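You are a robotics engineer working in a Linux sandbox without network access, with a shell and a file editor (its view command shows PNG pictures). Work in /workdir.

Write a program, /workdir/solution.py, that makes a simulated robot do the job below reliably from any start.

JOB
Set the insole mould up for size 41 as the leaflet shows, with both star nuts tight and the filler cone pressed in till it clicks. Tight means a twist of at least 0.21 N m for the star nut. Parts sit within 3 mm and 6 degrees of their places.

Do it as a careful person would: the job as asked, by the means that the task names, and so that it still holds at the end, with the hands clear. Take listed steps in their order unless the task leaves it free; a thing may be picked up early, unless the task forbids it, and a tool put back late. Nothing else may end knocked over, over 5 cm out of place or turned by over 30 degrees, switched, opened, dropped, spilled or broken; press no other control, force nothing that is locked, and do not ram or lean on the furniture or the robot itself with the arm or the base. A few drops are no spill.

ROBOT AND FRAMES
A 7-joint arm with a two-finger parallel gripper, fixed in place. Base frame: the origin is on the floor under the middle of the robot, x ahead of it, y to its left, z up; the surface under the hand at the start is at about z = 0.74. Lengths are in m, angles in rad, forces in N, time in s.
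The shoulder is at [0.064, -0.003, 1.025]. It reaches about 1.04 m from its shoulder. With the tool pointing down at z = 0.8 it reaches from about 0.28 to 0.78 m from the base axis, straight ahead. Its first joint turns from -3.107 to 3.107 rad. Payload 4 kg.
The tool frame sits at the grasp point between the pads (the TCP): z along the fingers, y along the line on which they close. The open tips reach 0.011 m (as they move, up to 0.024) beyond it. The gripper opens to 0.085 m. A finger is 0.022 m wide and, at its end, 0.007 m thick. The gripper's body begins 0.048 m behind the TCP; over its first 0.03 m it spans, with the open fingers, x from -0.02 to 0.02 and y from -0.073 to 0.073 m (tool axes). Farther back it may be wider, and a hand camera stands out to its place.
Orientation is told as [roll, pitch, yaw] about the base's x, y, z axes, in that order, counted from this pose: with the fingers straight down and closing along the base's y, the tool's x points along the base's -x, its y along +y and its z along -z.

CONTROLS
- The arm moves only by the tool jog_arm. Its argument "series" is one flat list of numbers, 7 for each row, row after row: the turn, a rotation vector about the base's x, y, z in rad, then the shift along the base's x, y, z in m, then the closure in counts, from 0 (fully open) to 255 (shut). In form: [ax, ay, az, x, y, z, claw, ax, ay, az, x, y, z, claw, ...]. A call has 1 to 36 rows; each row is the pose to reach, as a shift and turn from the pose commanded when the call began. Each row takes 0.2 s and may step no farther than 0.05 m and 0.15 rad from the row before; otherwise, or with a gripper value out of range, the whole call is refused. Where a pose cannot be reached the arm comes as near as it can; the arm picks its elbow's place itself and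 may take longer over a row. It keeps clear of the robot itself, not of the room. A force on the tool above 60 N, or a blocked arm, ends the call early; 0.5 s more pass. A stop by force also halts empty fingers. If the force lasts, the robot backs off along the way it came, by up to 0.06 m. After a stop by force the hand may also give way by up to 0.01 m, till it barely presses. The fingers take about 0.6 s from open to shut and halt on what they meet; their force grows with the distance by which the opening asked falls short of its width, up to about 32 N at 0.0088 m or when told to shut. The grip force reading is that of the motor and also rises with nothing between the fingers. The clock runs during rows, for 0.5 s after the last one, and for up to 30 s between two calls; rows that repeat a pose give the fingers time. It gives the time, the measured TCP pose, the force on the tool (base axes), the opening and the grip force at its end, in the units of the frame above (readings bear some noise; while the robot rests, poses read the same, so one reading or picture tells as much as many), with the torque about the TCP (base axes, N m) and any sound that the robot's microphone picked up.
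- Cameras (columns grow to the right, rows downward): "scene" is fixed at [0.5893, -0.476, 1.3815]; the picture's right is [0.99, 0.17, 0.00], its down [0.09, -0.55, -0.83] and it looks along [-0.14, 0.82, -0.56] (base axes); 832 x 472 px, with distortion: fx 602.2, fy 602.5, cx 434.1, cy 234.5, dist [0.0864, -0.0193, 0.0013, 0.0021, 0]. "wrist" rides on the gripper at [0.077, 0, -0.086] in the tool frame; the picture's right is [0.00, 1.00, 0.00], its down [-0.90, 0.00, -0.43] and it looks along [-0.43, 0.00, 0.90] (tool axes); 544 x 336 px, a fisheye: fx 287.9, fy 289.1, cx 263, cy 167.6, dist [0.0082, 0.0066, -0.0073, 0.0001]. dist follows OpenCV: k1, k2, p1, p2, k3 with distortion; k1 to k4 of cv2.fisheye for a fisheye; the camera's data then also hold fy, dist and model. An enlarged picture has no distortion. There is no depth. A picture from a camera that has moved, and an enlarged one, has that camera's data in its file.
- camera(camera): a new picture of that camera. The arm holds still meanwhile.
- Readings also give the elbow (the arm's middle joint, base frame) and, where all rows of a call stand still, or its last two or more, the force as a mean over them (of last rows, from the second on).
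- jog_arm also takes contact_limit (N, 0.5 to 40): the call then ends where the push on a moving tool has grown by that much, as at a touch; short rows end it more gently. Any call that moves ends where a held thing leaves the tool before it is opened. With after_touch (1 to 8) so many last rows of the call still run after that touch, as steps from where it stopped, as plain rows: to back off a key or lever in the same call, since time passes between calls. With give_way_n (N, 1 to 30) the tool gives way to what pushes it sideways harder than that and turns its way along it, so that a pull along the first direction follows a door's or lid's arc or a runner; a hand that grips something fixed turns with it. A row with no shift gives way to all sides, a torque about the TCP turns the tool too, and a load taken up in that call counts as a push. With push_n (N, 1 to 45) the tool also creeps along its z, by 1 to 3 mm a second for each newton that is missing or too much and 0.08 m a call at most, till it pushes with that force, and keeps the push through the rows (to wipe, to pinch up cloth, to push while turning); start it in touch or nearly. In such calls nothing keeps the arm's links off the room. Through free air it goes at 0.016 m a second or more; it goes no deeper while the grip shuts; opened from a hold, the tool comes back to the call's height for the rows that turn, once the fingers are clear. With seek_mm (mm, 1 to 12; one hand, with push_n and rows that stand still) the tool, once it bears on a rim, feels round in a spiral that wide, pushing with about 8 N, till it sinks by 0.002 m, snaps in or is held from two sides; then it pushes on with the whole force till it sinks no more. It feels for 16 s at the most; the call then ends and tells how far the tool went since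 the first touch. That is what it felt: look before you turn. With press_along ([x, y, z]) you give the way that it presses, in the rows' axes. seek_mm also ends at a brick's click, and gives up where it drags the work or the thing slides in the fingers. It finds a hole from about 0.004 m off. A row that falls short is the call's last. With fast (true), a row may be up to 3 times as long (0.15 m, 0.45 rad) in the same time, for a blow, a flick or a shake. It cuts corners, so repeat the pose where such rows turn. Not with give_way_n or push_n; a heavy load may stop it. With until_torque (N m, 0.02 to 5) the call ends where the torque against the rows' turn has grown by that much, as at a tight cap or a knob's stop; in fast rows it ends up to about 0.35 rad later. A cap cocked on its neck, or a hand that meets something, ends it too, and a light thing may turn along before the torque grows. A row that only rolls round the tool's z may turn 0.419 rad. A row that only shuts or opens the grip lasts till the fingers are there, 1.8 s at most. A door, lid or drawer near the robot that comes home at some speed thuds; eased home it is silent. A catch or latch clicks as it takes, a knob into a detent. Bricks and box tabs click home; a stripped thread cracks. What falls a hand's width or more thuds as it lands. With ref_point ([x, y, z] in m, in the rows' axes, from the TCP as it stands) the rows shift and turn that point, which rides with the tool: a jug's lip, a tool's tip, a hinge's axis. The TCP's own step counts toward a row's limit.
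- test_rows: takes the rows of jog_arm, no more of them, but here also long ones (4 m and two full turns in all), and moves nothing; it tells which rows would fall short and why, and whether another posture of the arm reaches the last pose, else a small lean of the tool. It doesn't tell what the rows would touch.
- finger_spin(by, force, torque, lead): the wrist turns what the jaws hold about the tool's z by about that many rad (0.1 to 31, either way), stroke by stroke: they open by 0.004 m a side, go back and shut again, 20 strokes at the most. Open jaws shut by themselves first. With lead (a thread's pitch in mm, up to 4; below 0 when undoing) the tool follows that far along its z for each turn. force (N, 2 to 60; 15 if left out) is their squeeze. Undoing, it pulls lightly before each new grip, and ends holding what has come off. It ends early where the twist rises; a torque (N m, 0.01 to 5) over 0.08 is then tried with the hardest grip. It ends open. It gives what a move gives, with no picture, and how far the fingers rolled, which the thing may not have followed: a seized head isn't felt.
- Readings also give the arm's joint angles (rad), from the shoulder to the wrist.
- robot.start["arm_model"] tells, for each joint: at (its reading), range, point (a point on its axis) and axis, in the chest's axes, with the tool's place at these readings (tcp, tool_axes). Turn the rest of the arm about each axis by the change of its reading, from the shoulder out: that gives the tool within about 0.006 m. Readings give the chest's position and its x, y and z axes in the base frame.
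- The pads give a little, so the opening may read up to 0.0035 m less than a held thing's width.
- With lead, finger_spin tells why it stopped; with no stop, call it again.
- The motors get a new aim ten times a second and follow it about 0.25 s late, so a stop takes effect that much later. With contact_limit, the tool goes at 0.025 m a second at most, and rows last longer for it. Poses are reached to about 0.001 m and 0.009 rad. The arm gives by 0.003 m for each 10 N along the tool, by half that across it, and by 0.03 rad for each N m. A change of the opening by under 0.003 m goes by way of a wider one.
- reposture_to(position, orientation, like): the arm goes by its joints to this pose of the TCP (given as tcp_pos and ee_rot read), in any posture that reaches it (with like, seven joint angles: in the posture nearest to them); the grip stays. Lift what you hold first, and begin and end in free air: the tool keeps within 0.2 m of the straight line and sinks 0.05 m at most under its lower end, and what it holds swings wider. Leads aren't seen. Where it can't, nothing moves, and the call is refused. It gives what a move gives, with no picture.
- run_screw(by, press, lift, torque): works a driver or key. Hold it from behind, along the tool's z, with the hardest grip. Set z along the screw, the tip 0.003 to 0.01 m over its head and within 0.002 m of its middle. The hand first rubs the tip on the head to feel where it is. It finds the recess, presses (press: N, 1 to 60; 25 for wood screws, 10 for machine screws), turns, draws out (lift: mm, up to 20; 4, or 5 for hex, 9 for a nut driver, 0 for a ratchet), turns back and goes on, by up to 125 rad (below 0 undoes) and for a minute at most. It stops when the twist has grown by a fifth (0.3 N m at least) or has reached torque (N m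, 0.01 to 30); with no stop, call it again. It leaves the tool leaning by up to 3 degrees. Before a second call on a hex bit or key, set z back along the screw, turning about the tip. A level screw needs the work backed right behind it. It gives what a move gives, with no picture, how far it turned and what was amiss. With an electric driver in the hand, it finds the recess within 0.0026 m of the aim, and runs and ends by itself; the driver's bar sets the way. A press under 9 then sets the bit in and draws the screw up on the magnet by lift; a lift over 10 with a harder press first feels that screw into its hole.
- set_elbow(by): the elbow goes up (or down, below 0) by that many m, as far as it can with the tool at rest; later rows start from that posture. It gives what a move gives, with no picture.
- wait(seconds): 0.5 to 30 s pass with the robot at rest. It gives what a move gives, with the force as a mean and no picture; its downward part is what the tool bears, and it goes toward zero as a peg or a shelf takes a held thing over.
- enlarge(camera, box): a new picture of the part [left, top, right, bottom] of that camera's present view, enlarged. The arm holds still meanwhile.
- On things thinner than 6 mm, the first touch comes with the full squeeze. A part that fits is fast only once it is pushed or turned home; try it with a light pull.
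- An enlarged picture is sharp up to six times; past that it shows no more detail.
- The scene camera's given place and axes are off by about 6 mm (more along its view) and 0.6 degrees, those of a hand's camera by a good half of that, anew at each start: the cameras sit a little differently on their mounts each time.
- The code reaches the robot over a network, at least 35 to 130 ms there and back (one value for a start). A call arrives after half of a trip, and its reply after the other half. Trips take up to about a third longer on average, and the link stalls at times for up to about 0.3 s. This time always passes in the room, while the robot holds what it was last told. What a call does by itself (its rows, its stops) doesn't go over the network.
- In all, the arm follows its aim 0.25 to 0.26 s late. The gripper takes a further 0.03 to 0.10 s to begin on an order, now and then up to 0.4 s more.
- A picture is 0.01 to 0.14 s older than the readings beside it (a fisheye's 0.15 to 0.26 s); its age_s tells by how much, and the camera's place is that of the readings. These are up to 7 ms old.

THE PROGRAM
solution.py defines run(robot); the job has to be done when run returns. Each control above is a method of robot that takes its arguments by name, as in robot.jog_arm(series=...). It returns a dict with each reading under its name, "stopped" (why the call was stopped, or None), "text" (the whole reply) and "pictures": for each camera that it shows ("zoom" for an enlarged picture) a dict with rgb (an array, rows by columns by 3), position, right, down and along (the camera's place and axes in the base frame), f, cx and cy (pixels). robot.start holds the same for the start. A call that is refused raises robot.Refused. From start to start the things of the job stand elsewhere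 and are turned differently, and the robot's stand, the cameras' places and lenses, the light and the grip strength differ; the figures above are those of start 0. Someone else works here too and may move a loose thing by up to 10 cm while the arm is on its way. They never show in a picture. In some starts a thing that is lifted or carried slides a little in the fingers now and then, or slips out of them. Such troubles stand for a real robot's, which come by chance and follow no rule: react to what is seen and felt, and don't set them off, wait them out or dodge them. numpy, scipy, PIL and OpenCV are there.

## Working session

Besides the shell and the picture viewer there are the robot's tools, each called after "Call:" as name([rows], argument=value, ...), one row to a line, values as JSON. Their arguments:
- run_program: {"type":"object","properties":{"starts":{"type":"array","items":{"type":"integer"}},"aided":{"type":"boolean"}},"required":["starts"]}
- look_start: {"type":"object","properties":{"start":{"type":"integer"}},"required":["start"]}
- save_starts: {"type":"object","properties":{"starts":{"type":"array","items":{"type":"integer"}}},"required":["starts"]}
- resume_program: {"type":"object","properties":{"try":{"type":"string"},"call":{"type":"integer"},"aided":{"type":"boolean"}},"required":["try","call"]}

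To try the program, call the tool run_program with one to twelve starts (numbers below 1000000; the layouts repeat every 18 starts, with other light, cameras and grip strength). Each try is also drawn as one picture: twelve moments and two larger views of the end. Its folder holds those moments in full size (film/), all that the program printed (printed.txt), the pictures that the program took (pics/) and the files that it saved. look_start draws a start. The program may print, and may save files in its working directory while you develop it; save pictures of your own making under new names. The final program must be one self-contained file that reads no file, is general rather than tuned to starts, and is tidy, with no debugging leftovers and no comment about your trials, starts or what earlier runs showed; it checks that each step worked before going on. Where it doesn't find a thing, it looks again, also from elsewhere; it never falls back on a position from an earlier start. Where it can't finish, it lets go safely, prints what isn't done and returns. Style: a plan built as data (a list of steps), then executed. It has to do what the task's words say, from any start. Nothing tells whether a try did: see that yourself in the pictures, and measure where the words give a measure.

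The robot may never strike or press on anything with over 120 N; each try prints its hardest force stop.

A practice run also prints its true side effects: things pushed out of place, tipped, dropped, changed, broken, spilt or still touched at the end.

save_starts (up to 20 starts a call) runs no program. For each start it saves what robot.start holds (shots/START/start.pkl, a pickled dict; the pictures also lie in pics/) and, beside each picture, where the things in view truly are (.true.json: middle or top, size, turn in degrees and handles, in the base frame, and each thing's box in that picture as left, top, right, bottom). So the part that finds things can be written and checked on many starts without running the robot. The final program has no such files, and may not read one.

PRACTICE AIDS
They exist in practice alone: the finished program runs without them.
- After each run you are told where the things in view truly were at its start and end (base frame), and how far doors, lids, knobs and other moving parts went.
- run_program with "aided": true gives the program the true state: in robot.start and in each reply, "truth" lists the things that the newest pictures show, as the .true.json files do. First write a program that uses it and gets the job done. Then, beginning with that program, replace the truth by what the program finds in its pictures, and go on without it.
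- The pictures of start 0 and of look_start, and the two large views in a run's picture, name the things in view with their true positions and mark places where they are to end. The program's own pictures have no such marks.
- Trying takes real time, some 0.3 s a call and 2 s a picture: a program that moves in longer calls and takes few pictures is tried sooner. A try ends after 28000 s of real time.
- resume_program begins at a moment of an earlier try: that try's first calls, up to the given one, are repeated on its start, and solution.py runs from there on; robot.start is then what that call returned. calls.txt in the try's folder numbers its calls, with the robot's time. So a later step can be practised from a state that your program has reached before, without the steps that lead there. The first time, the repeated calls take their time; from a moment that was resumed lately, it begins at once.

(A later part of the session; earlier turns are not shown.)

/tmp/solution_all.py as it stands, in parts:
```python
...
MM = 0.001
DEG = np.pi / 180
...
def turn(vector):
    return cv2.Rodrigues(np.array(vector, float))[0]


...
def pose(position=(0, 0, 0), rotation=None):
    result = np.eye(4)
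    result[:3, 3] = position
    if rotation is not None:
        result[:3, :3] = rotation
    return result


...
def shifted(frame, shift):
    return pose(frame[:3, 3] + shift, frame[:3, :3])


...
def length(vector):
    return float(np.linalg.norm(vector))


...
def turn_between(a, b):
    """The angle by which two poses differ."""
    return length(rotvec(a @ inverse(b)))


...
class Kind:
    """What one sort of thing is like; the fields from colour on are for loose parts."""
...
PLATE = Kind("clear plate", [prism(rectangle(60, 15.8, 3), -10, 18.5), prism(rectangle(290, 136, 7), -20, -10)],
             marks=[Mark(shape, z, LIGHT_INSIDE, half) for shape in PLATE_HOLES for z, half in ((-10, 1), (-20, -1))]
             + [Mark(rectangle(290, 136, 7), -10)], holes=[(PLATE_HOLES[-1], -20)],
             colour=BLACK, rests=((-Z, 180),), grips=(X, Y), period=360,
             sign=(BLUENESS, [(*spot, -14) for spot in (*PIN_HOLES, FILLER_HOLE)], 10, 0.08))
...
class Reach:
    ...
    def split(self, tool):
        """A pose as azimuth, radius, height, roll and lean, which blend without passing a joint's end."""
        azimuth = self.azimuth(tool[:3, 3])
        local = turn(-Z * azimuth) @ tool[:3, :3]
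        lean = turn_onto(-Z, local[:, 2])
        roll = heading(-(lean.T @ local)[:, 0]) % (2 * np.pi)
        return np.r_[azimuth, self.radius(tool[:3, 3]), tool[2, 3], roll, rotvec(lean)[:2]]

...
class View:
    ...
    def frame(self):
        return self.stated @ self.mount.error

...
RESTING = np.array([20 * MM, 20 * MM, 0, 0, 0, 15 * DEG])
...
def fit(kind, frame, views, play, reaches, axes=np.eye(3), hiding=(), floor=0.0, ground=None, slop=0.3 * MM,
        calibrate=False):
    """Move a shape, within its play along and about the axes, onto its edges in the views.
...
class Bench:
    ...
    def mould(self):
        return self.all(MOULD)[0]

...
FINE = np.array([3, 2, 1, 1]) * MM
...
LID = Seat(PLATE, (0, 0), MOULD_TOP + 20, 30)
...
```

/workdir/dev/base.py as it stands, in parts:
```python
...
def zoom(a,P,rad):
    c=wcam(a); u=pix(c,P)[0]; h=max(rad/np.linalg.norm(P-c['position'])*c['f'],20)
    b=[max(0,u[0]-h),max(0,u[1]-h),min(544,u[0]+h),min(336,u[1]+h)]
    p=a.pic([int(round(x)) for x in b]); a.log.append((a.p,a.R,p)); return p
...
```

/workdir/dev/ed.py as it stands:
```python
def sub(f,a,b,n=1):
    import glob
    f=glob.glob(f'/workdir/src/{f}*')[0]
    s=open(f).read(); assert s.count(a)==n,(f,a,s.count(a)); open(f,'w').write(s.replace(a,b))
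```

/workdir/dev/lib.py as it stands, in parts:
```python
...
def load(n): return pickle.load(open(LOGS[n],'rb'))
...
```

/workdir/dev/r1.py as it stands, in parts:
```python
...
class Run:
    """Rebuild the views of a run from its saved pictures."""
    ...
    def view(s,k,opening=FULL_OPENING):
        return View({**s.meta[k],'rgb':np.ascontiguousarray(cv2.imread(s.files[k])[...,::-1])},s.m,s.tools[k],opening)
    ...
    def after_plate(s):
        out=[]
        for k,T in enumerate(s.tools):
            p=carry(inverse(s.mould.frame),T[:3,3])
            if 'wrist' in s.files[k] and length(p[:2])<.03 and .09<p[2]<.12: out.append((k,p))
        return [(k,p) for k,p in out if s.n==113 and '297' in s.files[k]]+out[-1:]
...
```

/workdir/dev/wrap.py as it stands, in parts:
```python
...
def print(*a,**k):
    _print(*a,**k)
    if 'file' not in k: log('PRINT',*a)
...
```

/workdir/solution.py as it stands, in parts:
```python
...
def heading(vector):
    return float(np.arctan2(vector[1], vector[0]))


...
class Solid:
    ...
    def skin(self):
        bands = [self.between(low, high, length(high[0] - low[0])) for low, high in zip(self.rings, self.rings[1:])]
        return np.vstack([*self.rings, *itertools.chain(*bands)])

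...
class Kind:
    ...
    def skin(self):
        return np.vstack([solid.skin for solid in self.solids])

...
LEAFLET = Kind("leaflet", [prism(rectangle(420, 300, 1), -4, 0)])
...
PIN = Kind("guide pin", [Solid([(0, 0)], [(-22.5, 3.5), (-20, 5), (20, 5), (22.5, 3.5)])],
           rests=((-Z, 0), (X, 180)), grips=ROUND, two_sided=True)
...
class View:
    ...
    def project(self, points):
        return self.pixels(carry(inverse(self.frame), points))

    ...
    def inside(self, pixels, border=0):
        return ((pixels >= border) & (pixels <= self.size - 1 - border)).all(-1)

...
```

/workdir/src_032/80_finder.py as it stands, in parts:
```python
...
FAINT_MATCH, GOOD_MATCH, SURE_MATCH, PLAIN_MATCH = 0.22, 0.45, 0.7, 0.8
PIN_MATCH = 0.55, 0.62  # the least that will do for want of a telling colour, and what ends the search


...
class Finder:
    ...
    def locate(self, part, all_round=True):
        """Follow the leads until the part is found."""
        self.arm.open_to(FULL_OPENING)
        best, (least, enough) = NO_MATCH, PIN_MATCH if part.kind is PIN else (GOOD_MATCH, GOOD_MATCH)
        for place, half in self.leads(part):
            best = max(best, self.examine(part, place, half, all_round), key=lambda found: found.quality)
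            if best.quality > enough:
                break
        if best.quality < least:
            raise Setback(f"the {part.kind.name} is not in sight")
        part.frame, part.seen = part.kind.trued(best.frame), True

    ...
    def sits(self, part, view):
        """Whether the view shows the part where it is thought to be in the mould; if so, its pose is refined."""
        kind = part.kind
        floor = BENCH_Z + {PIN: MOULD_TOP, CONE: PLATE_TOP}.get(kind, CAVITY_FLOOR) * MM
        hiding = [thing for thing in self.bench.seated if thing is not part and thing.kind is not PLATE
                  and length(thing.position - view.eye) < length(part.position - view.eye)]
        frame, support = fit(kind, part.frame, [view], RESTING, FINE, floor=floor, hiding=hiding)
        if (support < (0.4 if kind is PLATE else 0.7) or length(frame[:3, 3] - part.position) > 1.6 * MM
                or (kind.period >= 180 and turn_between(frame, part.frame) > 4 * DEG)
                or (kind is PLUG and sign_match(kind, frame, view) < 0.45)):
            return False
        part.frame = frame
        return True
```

View /workdir/dev/v/a.png

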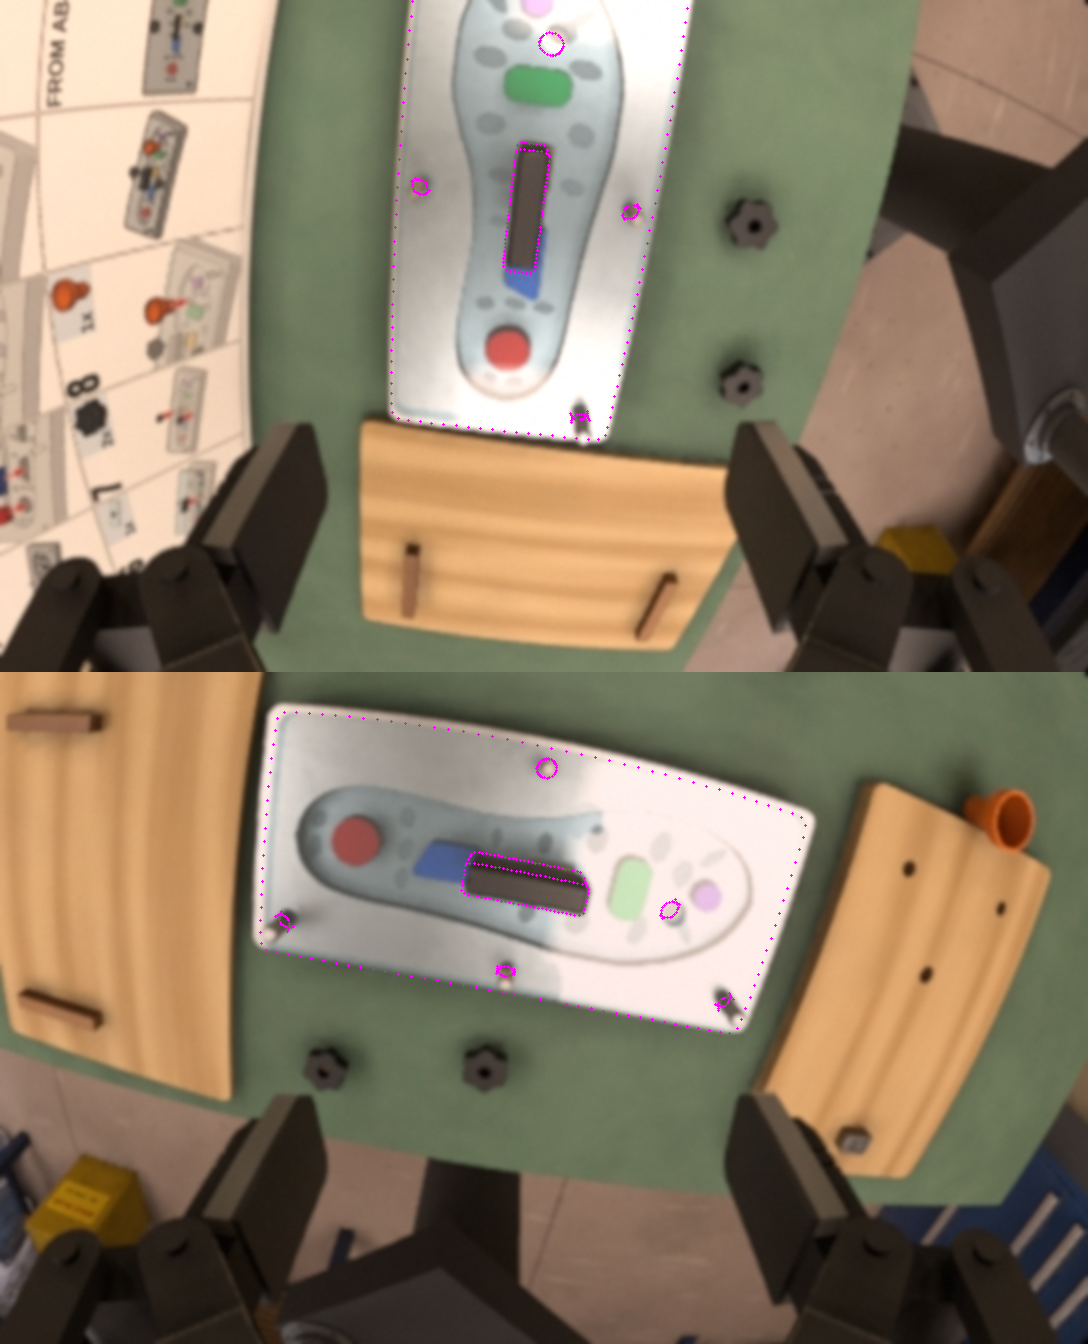

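```bash
cd /workdir; cat > dev/r3.py <<'E'
exec(open('/workdir/dev/r1.py').read().split("if __name__")[0])
import multiprocessing as mp
HANDLE=Kind("handle",PLATE.solids[:1])
def job(d):
    r=Run(d); o=d[-12:]; ks=[k for k,_ in r.after_plate()]; H=r.mould.frame@LID.home
    def f(v,H):
        G,s=fit(HANDLE,H,[v],RESTING,FINE); return f" s{s:.2f} d{length(G[:3,3]-H[:3,3])*1e3:.1f} a{turn_between(G,H)/DEG:.1f}"
    for k in ks:
        v=r.view(k,22*MM); o+=' |'+f(v,H)
    o+='  || hover'+f(r.view(k-1,15*MM),H)
    o+=' low8'+f(v,shifted(H,-8*MM*Z))+' low15'+f(v,shifted(H,-15*MM*Z))+' tilt5'+f(v,shifted(H,-12*MM*Z)@pose(rotation=turn(Y*5*DEG)))
    return o
cv2.setNumThreads(1)
with mp.Pool(2) as P:
    for o in P.imap(job,sorted(glob.glob('/workdir/runs/03[012]_start*'))): print(o,flush=True)
E
OMP_NUM_THREADS=1 python3 dev/r3.py
grep -H "recognise clear plate" runs/02[2-9]*/trace.txt runs/031*/trace.txt | python3 -c "
import sys,re
good={1:[],3:[]};bad={1:[],3:[]}
for l in sys.stdin:
    m=re.search(r'plate (\d) q(\S+) .*err\[(.*?)\]',l)
    if not m: continue
    e=max(abs(float(x)) for x in m.group(3).split()[:2]); n=1 if m.group(1)=='1' else 3
    (good if e<6 else bad)[n].append(float(m.group(2)))
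for n in (1,3): print(n,'right',sorted(good[n])[:14],'wrong',sorted(bad[n])[-14:])
"
```

```text
030_start100 | s0.86 d0.6 a0.7  || hover s0.37 d2.7 a8.2 low8 s0.91 d0.5 a0.7 low15 s0.63 d1.4 a0.5 tilt5 s0.62 d0.6 a0.3
030_start101 | s0.68 d1.2 a0.7  || hover s0.51 d1.8 a7.5 low8 s0.91 d2.0 a0.2 low15 s0.80 d0.9 a0.1 tilt5 s0.78 d0.4 a0.1
030_start102 | s0.79 d2.5 a0.5  || hover s0.48 d1.4 a5.8 low8 s0.86 d2.1 a0.0 low15 s0.58 d1.7 a0.1 tilt5 s0.72 d1.3 a0.7
030_start103 | s0.86 d0.3 a0.3  || hover s0.38 d1.9 a2.1 low8 s0.90 d3.0 a0.1 low15 s0.64 d0.6 a0.8 tilt5 s0.61 d0.3 a0.1
030_start104 | s0.67 d1.9 a0.9  || hover s0.46 d2.0 a6.4 low8 s0.80 d1.8 a0.2 low15 s0.71 d1.2 a0.2 tilt5 s0.81 d1.4 a0.4
030_start105 | s0.82 d0.5 a1.1  || hover s0.63 d2.5 a4.8 low8 s0.92 d2.7 a0.4 low15 s0.53 d0.9 a0.7 tilt5 s0.74 d0.1 a0.2
030_start106 | s0.62 d1.0 a0.3  || hover s0.39 d1.5 a4.5 low8 s0.86 d2.0 a0.2 low15 s0.78 d1.4 a0.7 tilt5 s0.78 d1.2 a0.4
030_start107 | s0.84 d0.6 a0.1  || hover s0.53 d3.0 a4.6 low8 s0.91 d2.6 a0.5 low15 s0.59 d1.3 a1.7 tilt5 s0.73 d2.1 a1.0
030_start108 | s0.85 d0.7 a0.5  || hover s0.29 d1.2 a1.2 low8 s0.87 d2.5 a0.3 low15 s0.51 d0.4 a0.3 tilt5 s0.76 d2.0 a0.1
030_start109 | s0.69 d0.1 a0.4  || hover s0.56 d1.6 a3.9 low8 s0.86 d1.1 a0.3 low15 s0.86 d1.6 a0.0 tilt5 s0.89 d1.6 a0.2
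030_start110 | s0.72 d0.3 a0.5  || hover s0.43 d2.4 a5.4 low8 s0.86 d0.7 a0.4 low15 s0.88 d1.1 a0.5 tilt5 s0.86 d0.7 a0.2
030_start111 | s0.78 d1.5 a0.4  || hover s0.85 d1.4 a0.4 low8 s0.92 d1.6 a0.1 low15 s0.89 d1.6 a0.4 tilt5 s0.89 d2.2 a0.2
/031_start40 | s0.72 d0.2 a0.1  || hover s0.34 d2.1 a5.2 low8 s0.91 d2.5 a0.2 low15 s0.59 d0.4 a0.5 tilt5 s0.79 d1.8 a0.0
/031_start41 | s0.71 d2.1 a0.3  || hover s0.50 d1.8 a7.7 low8 s0.84 d2.4 a0.6 low15 s0.63 d0.8 a0.6 tilt5 s0.81 d0.7 a0.4
/031_start43 | s0.69 d1.0 a0.7  || hover s0.40 d1.8 a2.6 low8 s0.81 d1.4 a0.0 low15 s0.56 d1.4 a0.7 tilt5 s0.78 d1.0 a0.1
/031_start44 | s0.73 d0.5 a0.6  || hover s0.46 d1.5 a4.9 low8 s0.87 d1.7 a0.4 low15 s0.69 d1.0 a0.7 tilt5 s0.75 d0.0 a0.4
/031_start46 | s0.83 d0.3 a0.4  || hover s0.39 d1.5 a0.3 low8 s0.90 d1.9 a0.2 low15 s0.61 d1.2 a1.2 tilt5 s0.73 d1.2 a0.9
/031_start47 | s0.82 d2.4 a0.4  || hover s0.38 d0.8 a2.6 low8 s0.83 d2.0 a0.2 low15 s0.66 d1.0 a0.6 tilt5 s0.78 d0.4 a0.1
/031_start50 | s0.71 d1.3 a0.9  || hover s0.56 d1.2 a1.5 low8 s0.82 d0.7 a0.3 low15 s0.61 d1.0 a0.6 tilt5 s0.75 d0.3 a0.6
/031_start52 | s0.86 d1.9 a0.1  || hover s0.37 d1.6 a5.5 low8 s0.84 d1.9 a0.0 low15 s0.59 d0.9 a0.7 tilt5 s0.79 d1.3 a0.2
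032_start112 | s0.87 d1.8 a0.0  || hover s0.50 d2.3 a5.7 low8 s0.84 d1.7 a0.2 low15 s0.56 d0.4 a1.1 tilt5 s0.79 d1.1 a0.1
032_start113 | s0.66 d0.9 a1.0 | s0.55 d0.6 a0.4  || hover s0.38 d3.1 a7.9 low8 s0.86 d2.3 a0.1 low15 s0.70 d1.8 a0.1 tilt5 s0.79 d1.1 a0.3
032_start114 | s0.88 d1.5 a0.5  || hover s0.49 d1.1 a0.7 low8 s0.88 d1.6 a0.4 low15 s0.61 d0.9 a1.1 tilt5 s0.78 d0.4 a0.6
032_start115 | s0.76 d0.3 a0.5  || hover s0.35 d2.6 a4.7 low8 s0.81 d1.0 a0.2 low15 s0.54 d1.5 a0.1 tilt5 s0.75 d0.8 a0.5
032_start116 | s0.81 d1.9 a0.6  || hover s0.37 d2.8 a4.8 low8 s0.83 d2.0 a0.2 low15 s0.65 d1.4 a0.8 tilt5 s0.79 d1.2 a0.4
032_start117 | s0.67 d1.1 a0.4  || hover s0.41 d1.2 a0.2 low8 s0.85 d2.0 a0.3 low15 s0.72 d1.0 a0.0 tilt5 s0.76 d0.8 a0.1
032_start118 | s0.89 d0.8 a0.2  || hover s0.47 d0.6 a0.1 low8 s0.93 d1.6 a0.1 low15 s0.84 d2.4 a0.6 tilt5 s0.87 d1.4 a0.5
032_start119 | s0.83 d1.6 a0.2  || hover s0.41 d2.1 a1.9 low8 s0.89 d2.8 a0.1 low15 s0.50 d1.1 a0.5 tilt5 s0.66 d0.7 a0.5
032_start120 | s0.77 d0.7 a0.7  || hover s0.45 d2.2 a7.4 low8 s0.85 d1.9 a0.4 low15 s0.57 d1.0 a0.3 tilt5 s0.70 d0.4 a0.7
032_start121 | s0.84 d2.2 a0.4  || hover s0.44 d0.7 a1.0 low8 s0.76 d0.3 a0.3 low15 s0.56 d1.2 a0.2 tilt5 s0.76 d0.3 a0.6
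032_start122 | s0.65 d1.1 a0.6  || hover s0.40 d2.3 a4.8 low8 s0.81 d1.2 a0.2 low15 s0.71 d0.7 a0.3 tilt5 s0.72 d0.4 a0.1
032_start123 | s0.86 d0.5 a0.1  || hover s0.49 d1.5 a0.5 low8 s0.84 d2.2 a0.2 low15 s0.59 d0.6 a0.4 tilt5 s0.76 d0.7 a0.6
1 right [0.29, 0.29, 0.29, 0.3, 0.32, 0.33, 0.36, 0.38, 0.48, 0.52, 0.54, 0.61, 0.62, 0.62] wrong [0.33, 0.34, 0.34, 0.34, 0.35, 0.37, 0.37, 0.37, 0.4, 0.42, 0.44, 0.45, 0.46, 0.5]
3 right [0.27, 0.27, 0.27, 0.29, 0.33, 0.35, 0.43, 0.45, 0.46, 0.6, 0.62, 0.64, 0.66, 0.68] wrong [0.27, 0.27, 0.28, 0.29, 0.3, 0.31, 0.31, 0.32, 0.32, 0.32, 0.32, 0.35, 0.35, 0.35]
```

```bash
cd /workdir; cat > /tmp/t4.py <<'E'
exec(open('/workdir/dev/ed.py').read())
sub('80','''PIN_MATCH = 0.55, 0.62  # the least that will do for want of a telling colour, and what ends the search
''','''MATCH_LIMITS = {PIN: (0.55, 0.62), PLATE: (0.38, 0.41)}  # the least that will do, and what ends the search
''')
sub('80','''PIN_MATCH if part.kind is PIN else (GOOD_MATCH, GOOD_MATCH)''','''MATCH_LIMITS.get(part.kind, (GOOD_MATCH, GOOD_MATCH))''')
sub('80','''        if (support < (0.4 if kind is PLATE else 0.7) or length(frame[:3, 3] - part.position) > 1.6 * MM
''','''        least, stray = (0.4, 3 * MM) if kind is PLATE else (0.7, 1.6 * MM)
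        if (support < least or length(frame[:3, 3] - part.position) > stray
''')
E
python3 /tmp/t4.py; sh dev/build.sh clean; diff src_032/80_finder.py src/80_finder.py; awk 'length>120' solution.py | wc -l
cat > /tmp/x.py <<'E'
exec(open('/workdir/dev/r1.py').read().split("if __name__")[0])
r=Run('/workdir/runs/031_start46')
for k,f in enumerate(r.files):
    if 'wrist' in f:
        v=r.view(k); P=v.project(r.leaf.skin[::20]); 
        if v.inside(P).mean()>.35:
            G,s=fit(LEAFLET,r.leaf.frame,[v],RESTING,np.array([25,14,10,6,4])*MM,slop=2*MM)
            if s>.5: print(f[-13:-10],'%.2f'%s,'%.0fmm %.1fdeg'%(length(G[:3,3]-r.leaf.position)*1e3,heading(G[:,0])/DEG),end='; ')
print(); print([f[-13:-4] for f in r.files if 455<int(f.split('/')[-1][:3])<500])
E
python3 /tmp/x.py; sed -n 395,425p runs/031_start46/calls.txt | awk '{printf "%s %s %s; ", $1,$2,substr($4,1,4)}'
```

```text
11c11
< PIN_MATCH = 0.55, 0.62  # the least that will do for want of a telling colour, and what ends the search
---
> MATCH_LIMITS = {PIN: (0.55, 0.62), PLATE: (0.38, 0.41)}  # the least that will do, and what ends the search
181c181
<         best, (least, enough) = NO_MATCH, PIN_MATCH if part.kind is PIN else (GOOD_MATCH, GOOD_MATCH)
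---
>         best, (least, enough) = NO_MATCH, MATCH_LIMITS.get(part.kind, (GOOD_MATCH, GOOD_MATCH))
253c253,254
<         if (support < (0.4 if kind is PLATE else 0.7) or length(frame[:3, 3] - part.position) > 1.6 * MM
---
>         least, stray = (0.4, 3 * MM) if kind is PLATE else (0.7, 1.6 * MM)
>         if (support < least or length(frame[:3, 3] - part.position) > stray
0
010 1.00 6mm -40.1deg; 012 0.91 5mm -40.0deg; 291 1.00 5mm -40.0deg; 304 1.00 6mm -40.1deg; 306 0.91 5mm -40.0deg; 376 0.98 4mm -40.2deg; 468 0.92 21mm -44.4deg; 
['466_wrist', '468_wrist', '471_wrist', '476_wrist', '486_wrist', '489_wrist', '495_wrist']
395 719.4 jog_; 396 719.6 enla; 397 720.9 jog_; 398 725.2 jog_; 399 726.8 jog_; 400 727.0 came; 401 728.4 jog_; 402 730.1 jog_; 403 731.3 jog_; 404 732.6 jog_; 405 733.8 jog_; 406 735.0 jog_; 407 736.1 jog_; 408 737.5 jog_; 409 745.4 jog_; 410 746.6 jog_; 411 747.7 jog_; 412 749.7 jog_; 413 751.0 jog_; 414 752.9 jog_; 415 753.0 came; 416 764.0 jog_; 417 764.1 came; 418 769.4 jog_; 419 771.4 jog_; 420 771.6 came; 421 783.2 jog_; 422 787.5 jog_; 423 788.9 jog_; 424 789.1 came; 425 790.6 jog_; 
```

```bash
cd /workdir; rm -rf src_033; cp -r src src_033; cp solution.py dev/clean_033.py; md5sum solution.py; grep -c "Dev" solution.py
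```

```text
bdcb9fc52788742c2a2f97d270734ae9  solution.py
0
```

Call:
run_program(starts=[113,124,125,126,127,128,129])

```text
start 113: the program ran to its end; ended at 930 s after 352 calls; force stops 0; side effects: none; picture: runs/035_start113/film.png
truly, at the start (base frame, m): insole mould middle [0.426, 0.469, 0.767], turned -45.0 degrees; heel core middle [0.441, 0.158, 0.747], turned 180.0 degrees; arch core middle [0.758, 0.174, 0.747], turned -153.0 degrees; gold size plug middle [0.571, 0.119, 0.765], turned -45.0 degrees; ball core middle [0.547, 0.243, 0.765], turned -45.0 degrees; toe core middle [0.524, 0.54, 0.747], turned 120.0 degrees; guide pin middle [0.639, 0.342, 0.767], turned 135.0 degrees; guide pin middle [0.709, 0.271, 0.767], turned 135.0 degrees; clear mould plate middle [0.149, 0.676, 0.783], turned 42.0 degrees; star nut middle [0.33, 0.373, 0.749], turned 171.0 degrees; star nut middle [0.236, 0.432, 0.749], turned 32.0 degrees; filler cone middle [0.715, 0.346, 0.764], turned 10.0 degrees; grey size plug middle [0.529, 0.161, 0.765], turned -45.0 degrees; mould parts board middle [0.603, 0.235, 0.749], turned -45.0 degrees
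truly, at the end (base frame, m): insole mould middle [0.426, 0.469, 0.767], turned -45.0 degrees; heel core middle [0.358, 0.537, 0.761], turned -161.0 degrees; arch core middle [0.396, 0.495, 0.761], turned -45.0 degrees; gold size plug middle [0.434, 0.457, 0.761], turned -45.0 degrees; ball core middle [0.469, 0.428, 0.761], turned -45.0 degrees; toe core middle [0.505, 0.4, 0.761], turned 152.0 degrees; guide pin middle [0.298, 0.527, 0.776], turned 146.0 degrees; guide pin middle [0.484, 0.34, 0.776], turned 139.0 degrees; clear mould plate middle [0.427, 0.468, 0.789], turned -45.0 degrees; star nut middle [0.386, 0.428, 0.788], turned 179.0 degrees; star nut middle [0.467, 0.509, 0.788], turned -4.0 degrees; filler cone middle [0.483, 0.406, 0.795], turned 10.0 degrees; mould parts board middle [0.603, 0.235, 0.749], turned -45.0 degrees; grey size plug middle [0.529, 0.161, 0.765], turned -45.0 degrees; mould leaflet middle [0.57, 0.709, 0.873], turned -51.0 degrees; mould lid board middle [0.177, 0.644, 0.751], turned -48.0 degrees
done: the mould is set up for size 41

start 124: the program ran to its end; ended at 907 s after 360 calls; force stops 0; side effects: none; picture: runs/035_start124/film.png
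truly, at the start (base frame, m): insole mould middle [0.471, 0.425, 0.767], turned -42.0 degrees; heel core middle [0.783, 0.173, 0.747], turned 66.0 degrees; arch core middle [0.757, 0.324, 0.747], turned 169.0 degrees; gold size plug middle [0.607, 0.083, 0.765], turned -45.0 degrees; ball core middle [0.582, 0.207, 0.765], turned -45.0 degrees; toe core middle [0.486, 0.222, 0.747], turned 121.0 degrees; guide pin middle [0.674, 0.306, 0.767], turned 135.0 degrees; guide pin middle [0.745, 0.235, 0.767], turned 135.0 degrees; clear mould plate middle [0.183, 0.667, 0.783], turned 49.0 degrees; star nut middle [0.386, 0.272, 0.749], turned -36.0 degrees; star nut middle [0.308, 0.403, 0.749], turned 164.0 degrees; filler cone middle [0.577, 0.493, 0.764], turned 47.0 degrees; grey size plug middle [0.564, 0.126, 0.765], turned -45.0 degrees; mould parts board middle [0.639, 0.2, 0.749], turned -45.0 degrees
truly, at the end (base frame, m): insole mould middle [0.471, 0.425, 0.767], turned -42.0 degrees; heel core middle [0.4, 0.488, 0.761], turned 161.0 degrees; arch core middle [0.439, 0.449, 0.761], turned -42.0 degrees; gold size plug middle [0.48, 0.413, 0.761], turned -42.0 degrees; ball core middle [0.516, 0.386, 0.761], turned -42.0 degrees; toe core middle [0.554, 0.36, 0.761], turned 124.0 degrees; guide pin middle [0.339, 0.476, 0.776], turned 150.0 degrees; guide pin middle [0.536, 0.3, 0.776], turned 138.0 degrees; clear mould plate middle [0.471, 0.426, 0.789], turned -42.0 degrees; star nut middle [0.433, 0.382, 0.788], turned -61.0 degrees; star nut middle [0.509, 0.467, 0.788], turned 111.0 degrees; filler cone middle [0.53, 0.368, 0.795], turned 51.0 degrees; mould parts board middle [0.639, 0.2, 0.749], turned -45.0 degrees; grey size plug middle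 [0.564, 0.126, 0.765], turned -45.0 degrees; mould leaflet middle [0.656, 0.624, 0.873], turned -48.0 degrees
setback: the ball core left the fingers
done: the mould is set up for size 41

start 125: the program ran to its end; ended at 882 s after 357 calls; force stops 0; side effects: none; picture: runs/035_start125/film.png
truly, at the start (base frame, m): insole mould middle [0.486, 0.386, 0.767], turned -47.0 degrees; heel core middle [0.675, 0.38, 0.747], turned -160.0 degrees; arch core middle [0.676, -0.033, 0.747], turned -112.0 degrees; gold size plug middle [0.617, 0.048, 0.765], turned -48.0 degrees; ball core middle [0.599, 0.172, 0.765], turned -48.0 degrees; toe core middle [0.357, 0.32, 0.747], turned -116.0 degrees; guide pin middle [0.695, 0.267, 0.767], turned 132.0 degrees; guide pin middle [0.762, 0.193, 0.767], turned 132.0 degrees; clear mould plate middle [0.233, 0.593, 0.769], turned 141.0 degrees; star nut middle [0.233, 0.429, 0.758], turned 22.0 degrees; star nut middle [0.468, 0.212, 0.749], turned 152.0 degrees; filler cone middle [0.864, 0.134, 0.764], turned 76.0 degrees; grey size plug middle [0.577, 0.092, 0.765], turned -48.0 degrees; mould parts board middle [0.655, 0.163, 0.749], turned -48.0 degrees; mould leaflet middle [0.673, 0.623, 0.873], turned -51.0 degrees
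truly, at the end (base frame, m): insole mould middle [0.486, 0.386, 0.767], turned -47.0 degrees; heel core middle [0.42, 0.456, 0.761], turned 166.0 degrees; arch core middle [0.456, 0.413, 0.761], turned -47.0 degrees; gold size plug middle [0.493, 0.374, 0.761], turned -47.0 degrees; ball core middle [0.527, 0.344, 0.761], turned -47.0 degrees; toe core middle [0.562, 0.315, 0.761], turned -117.0 degrees; guide pin middle [0.359, 0.448, 0.776], turned 129.0 degrees; guide pin middle [0.54, 0.256, 0.776], turned 135.0 degrees; clear mould plate middle [0.486, 0.387, 0.789], turned -47.0 degrees; star nut middle [0.527, 0.425, 0.788], turned -5.0 degrees; star nut middle [0.444, 0.347, 0.788], turned 114.0 degrees; filler cone middle [0.54, 0.324, 0.795], turned 76.0 degrees; mould parts board middle [0.655, 0.163, 0.749], turned -48.0 degrees; grey size plug middle [0.577, 0.092, 0.765], turned -48.0 degrees; mould leaflet middle [0.673, 0.623, 0.873], turned -51.0 degrees; mould lid board middle [0.257, 0.609, 0.751], turned -43.0 degrees
done: the mould is set up for size 41

start 126: the program ran to its end; ended at 877 s after 334 calls; force stops 0; side effects: none; picture: runs/035_start126/film.png
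truly, at the start (base frame, m): insole mould middle [0.426, 0.403, 0.767], turned -72.0 degrees; heel core middle [0.686, 0.071, 0.747], turned 23.0 degrees; arch core middle [0.806, 0.274, 0.747], turned 42.0 degrees; gold size plug middle [0.607, 0.083, 0.765], turned -45.0 degrees; ball core middle [0.582, 0.207, 0.765], turned -45.0 degrees; toe core middle [0.706, 0.247, 0.765], turned -152.0 degrees; guide pin middle [0.674, 0.306, 0.767], turned 135.0 degrees; guide pin middle [0.745, 0.235, 0.767], turned 135.0 degrees; clear mould plate middle [0.164, 0.685, 0.783], turned 45.0 degrees; star nut middle [0.179, 0.544, 0.758], turned -87.0 degrees; star nut middle [0.592, 0.476, 0.749], turned -64.0 degrees; filler cone middle [0.805, 0.144, 0.764], turned 7.0 degrees; grey size plug middle [0.564, 0.126, 0.765], turned -45.0 degrees; mould parts board middle [0.639, 0.2, 0.749], turned -45.0 degrees
truly, at the end (base frame, m): insole mould middle [0.426, 0.403, 0.767], turned -72.0 degrees; heel core middle [0.395, 0.494, 0.761], turned 85.0 degrees; arch core middle [0.41, 0.44, 0.761], turned -72.0 degrees; gold size plug middle [0.427, 0.389, 0.761], turned -72.0 degrees; ball core middle [0.445, 0.348, 0.761], turned -71.0 degrees; toe core middle [0.465, 0.306, 0.761], turned -150.0 degrees; guide pin middle [0.337, 0.513, 0.776], turned 142.0 degrees; guide pin middle [0.42, 0.262, 0.776], turned 142.0 degrees; clear mould plate middle [0.425, 0.404, 0.789], turned -72.0 degrees; star nut middle [0.48, 0.421, 0.788], turned -95.0 degrees; star nut middle [0.372, 0.385, 0.788], turned -98.0 degrees; filler cone middle [0.448, 0.324, 0.795], turned 11.0 degrees; grey size plug middle [0.564, 0.126, 0.765], turned -45.0 degrees; mould parts board middle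 [0.639, 0.2, 0.749], turned -45.0 degrees; mould leaflet middle [0.655, 0.621, 0.873], turned -45.0 degrees
done: the mould is set up for size 41

start 127: the program ran to its end; ended at 1063 s after 439 calls; force stops 0; side effects: none; picture: runs/035_start127/film.png
truly, at the start (base frame, m): insole mould middle [0.4, 0.369, 0.767], turned -137.0 degrees; heel core middle [0.577, 0.365, 0.747], turned 63.0 degrees; arch core middle [0.681, 0.103, 0.747], turned -70.0 degrees; gold size plug middle [0.528, 0.074, 0.765], turned -45.0 degrees; ball core middle [0.502, 0.198, 0.765], turned -45.0 degrees; toe core middle [0.702, 0.209, 0.765], turned 8.0 degrees; guide pin middle [0.594, 0.297, 0.767], turned 135.0 degrees; guide pin middle [0.665, 0.227, 0.767], turned 135.0 degrees; clear mould plate middle [0.055, 0.728, 0.768], turned -44.0 degrees; star nut middle [0.266, 0.525, 0.749], turned 26.0 degrees; star nut middle [0.189, 0.419, 0.749], turned -125.0 degrees; filler cone middle [0.655, 0.368, 0.755], turned -56.0 degrees; mould lid board middle [0.147, 0.635, 0.751], turned -45.0 degrees
truly, at the end (base frame, m): insole mould middle [0.4, 0.369, 0.767], turned -137.0 degrees; heel core middle [0.471, 0.434, 0.761], turned 93.0 degrees; arch core middle [0.427, 0.398, 0.761], turned -137.0 degrees; gold size plug middle [0.388, 0.362, 0.761], turned -138.0 degrees; ball core middle [0.357, 0.328, 0.761], turned 42.0 degrees; toe core middle [0.328, 0.293, 0.761], turned 3.0 degrees; guide pin middle [0.463, 0.495, 0.776], turned 134.0 degrees; guide pin middle [0.269, 0.316, 0.776], turned 132.0 degrees; clear mould plate middle [0.4, 0.368, 0.789], turned -137.0 degrees; star nut middle [0.361, 0.411, 0.788], turned 21.0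 degrees; star nut middle [0.439, 0.327, 0.788], turned -157.0 degrees; filler cone middle [0.336, 0.315, 0.795], turned 90.0 degrees; mould parts board middle [0.559, 0.191, 0.749], turned -45.0 degrees; grey size plug middle [0.485, 0.116, 0.765], turned -45.0 degrees; mould leaflet middle [0.629, 0.593, 0.873], turned -34.0 degrees; mould lid board middle [0.147, 0.635, 0.751], turned -45.0 degrees
done: the mould is set up for size 41

start 128: the program ran to its end; ended at 1024 s after 397 calls; force stops 0; side effects: none; picture: runs/035_start128/film.png
truly, at the start (base frame, m): insole mould middle [0.481, 0.51, 0.767], turned -32.0 degrees; heel core middle [0.75, 0.168, 0.747], turned -8.0 degrees; arch core middle [0.636, 0.097, 0.747], turned 123.0 degrees; gold size plug middle [0.607, 0.154, 0.765], turned -45.0 degrees; ball core middle [0.582, 0.278, 0.765], turned -45.0 degrees; toe core middle [0.676, 0.156, 0.747], turned 17.0 degrees; guide pin middle [0.674, 0.377, 0.767], turned 135.0 degrees; guide pin middle [0.745, 0.306, 0.767], turned 135.0 degrees; clear mould plate middle [0.156, 0.725, 0.783], turned 45.0 degrees; star nut middle [0.197, 0.507, 0.749], turned 129.0 degrees; star nut middle [0.365, 0.351, 0.749], turned -103.0 degrees; filler cone middle [0.839, 0.246, 0.764], turned 52.0 degrees; grey size plug middle [0.564, 0.197, 0.765], turned -45.0 degrees; mould parts board middle [0.639, 0.271, 0.749], turned -45.0 degrees
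truly, at the end (base frame, m): insole mould middle [0.48, 0.51, 0.767], turned -32.0 degrees; heel core middle [0.399, 0.561, 0.761], turned -39.0 degrees; arch core middle [0.445, 0.528, 0.761], turned 148.0 degrees; gold size plug middle [0.491, 0.5, 0.761], turned -31.0 degrees; ball core middle [0.531, 0.48, 0.761], turned -31.0 degrees; toe core middle [0.573, 0.462, 0.761], turned -168.0 degrees; guide pin middle [0.342, 0.538, 0.776], turned 135.0 degrees; guide pin middle [0.567, 0.398, 0.776], turned 150.0 degrees; clear mould plate middle [0.481, 0.511, 0.789], turned -32.0 degrees; star nut middle [0.51, 0.559, 0.788], turned -170.0 degrees; star nut middle [0.45, 0.462, 0.788], turned -112.0 degrees; filler cone middle [0.549, 0.464, 0.795], turned 51.0 degrees; mould leaflet middle [0.704, 0.662, 0.873], turned -48.0 degrees; mould parts board middle [0.639, 0.271, 0.749], turned -45.0 degrees; grey size plug middle [0.564, 0.197, 0.765], turned -45.0 degrees
done: the mould is set up for size 41

start 129: the program ran to its end; ended at 875 s after 330 calls; force stops 0; side effects: none; picture: runs/035_start129/film.png
truly, at the start (base frame, m): insole mould middle [0.443, 0.536, 0.767], turned 137.0 degrees; heel core middle [0.76, 0.332, 0.765], turned -68.0 degrees; arch core middle [0.34, 0.34, 0.747], turned 153.0 degrees; gold size plug middle [0.566, 0.194, 0.765], turned -47.0 degrees; ball core middle [0.545, 0.318, 0.765], turned -47.0 degrees; toe core middle [0.293, 0.526, 0.747], turned 130.0 degrees; guide pin middle [0.641, 0.414, 0.767], turned 133.0 degrees; guide pin middle [0.709, 0.341, 0.767], turned 133.0 degrees; clear mould plate middle [0.171, 0.769, 0.783], turned 43.0 degrees; star nut middle [0.225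, 0.606, 0.758], turned -109.0 degrees; star nut middle [0.269, 0.661, 0.758], turned 176.0 degrees; filler cone middle [0.75, 0.234, 0.764], turned -117.0 degrees; grey size plug middle [0.525, 0.238, 0.765], turned -47.0 degrees; mould parts board middle [0.602, 0.309, 0.749], turned -47.0 degrees
truly, at the end (base frame, m): insole mould middle [0.443, 0.536, 0.767], turned 137.0 degrees; heel core middle [0.513, 0.47, 0.761], turned -70.0 degrees; arch core middle [0.474, 0.511, 0.761], turned 137.0 degrees; gold size plug middle [0.434, 0.548, 0.761], turned 137.0 degrees; ball core middle [0.399, 0.576, 0.761], turned -43.0 degrees; toe core middle [0.363, 0.602, 0.761], turned 126.0 degrees; guide pin middle [0.574, 0.482, 0.776], turned 130.0 degrees; guide pin middle [0.381, 0.663, 0.776], turned 160.0 degrees; clear mould plate middle [0.443, 0.536, 0.789], turned 137.0 degrees; star nut middle [0.404, 0.494, 0.788], turned -121.0 degrees; star nut middle [0.482, 0.577, 0.788], turned 118.0 degrees; filler cone middle [0.385, 0.595, 0.795], turned -116.0 degrees; mould leaflet middle [0.587, 0.774, 0.873], turned -51.0 degrees; mould lid board middle [0.2, 0.738, 0.751], turned -47.0 degrees; mould parts board middle [0.602, 0.309, 0.749], turned -47.0 degrees; grey size plug middle [0.525, 0.238, 0.765], turned -47.0 degrees
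done: the mould is set up for size 41
```

```bash
cd /workdir; python3 - <<'E'
import json,glob,cv2,numpy as np
T={}
for f in glob.glob('shots/*/pics/*.true.json'):
    n=int(f.split('/')[1])
    for t in json.load(open(f))['things']:
        if 'arch' in t['name']: T[n%18]=t['tilt']
print('arch tilt at the start, by layout',dict(sorted(T.items())))
ims=[]
for s in (128,124,126,129):
    c=[]
    for f in sorted(glob.glob(f'runs/035_start{s}/pics/*zoom.png')):
        im=cv2.imread(f); h=cv2.cvtColor(im,cv2.COLOR_BGR2HSV); a=((abs(h[...,0].astype(int)-110)<10)&(h[...,1]>130))
        n=im.shape[0]
        if a.mean()>.06 and a[n//2-10:n//2+10,n//2-10:n//2+10].mean()>.9: c.append(im)
    for im in (c[0],c[-1]):
        im=cv2.resize(im,(300,300)); cv2.putText(im,str(s),(4,20),0,.7,(0,255,255),2); ims.append(im)
cv2.imwrite('dev/v/a.png',np.vstack([np.hstack(ims[0::2]),np.hstack(ims[1::2])]))
E
```

```text
arch tilt at the start, by layout {0: 0, 1: 0, 2: 180, 3: 0, 4: 0, 5: 0, 6: 90, 7: 0, 8: 0, 9: 0, 10: 0, 11: 0, 12: 0, 13: 0, 14: 0, 15: 90, 16: 0, 17: 0}
```

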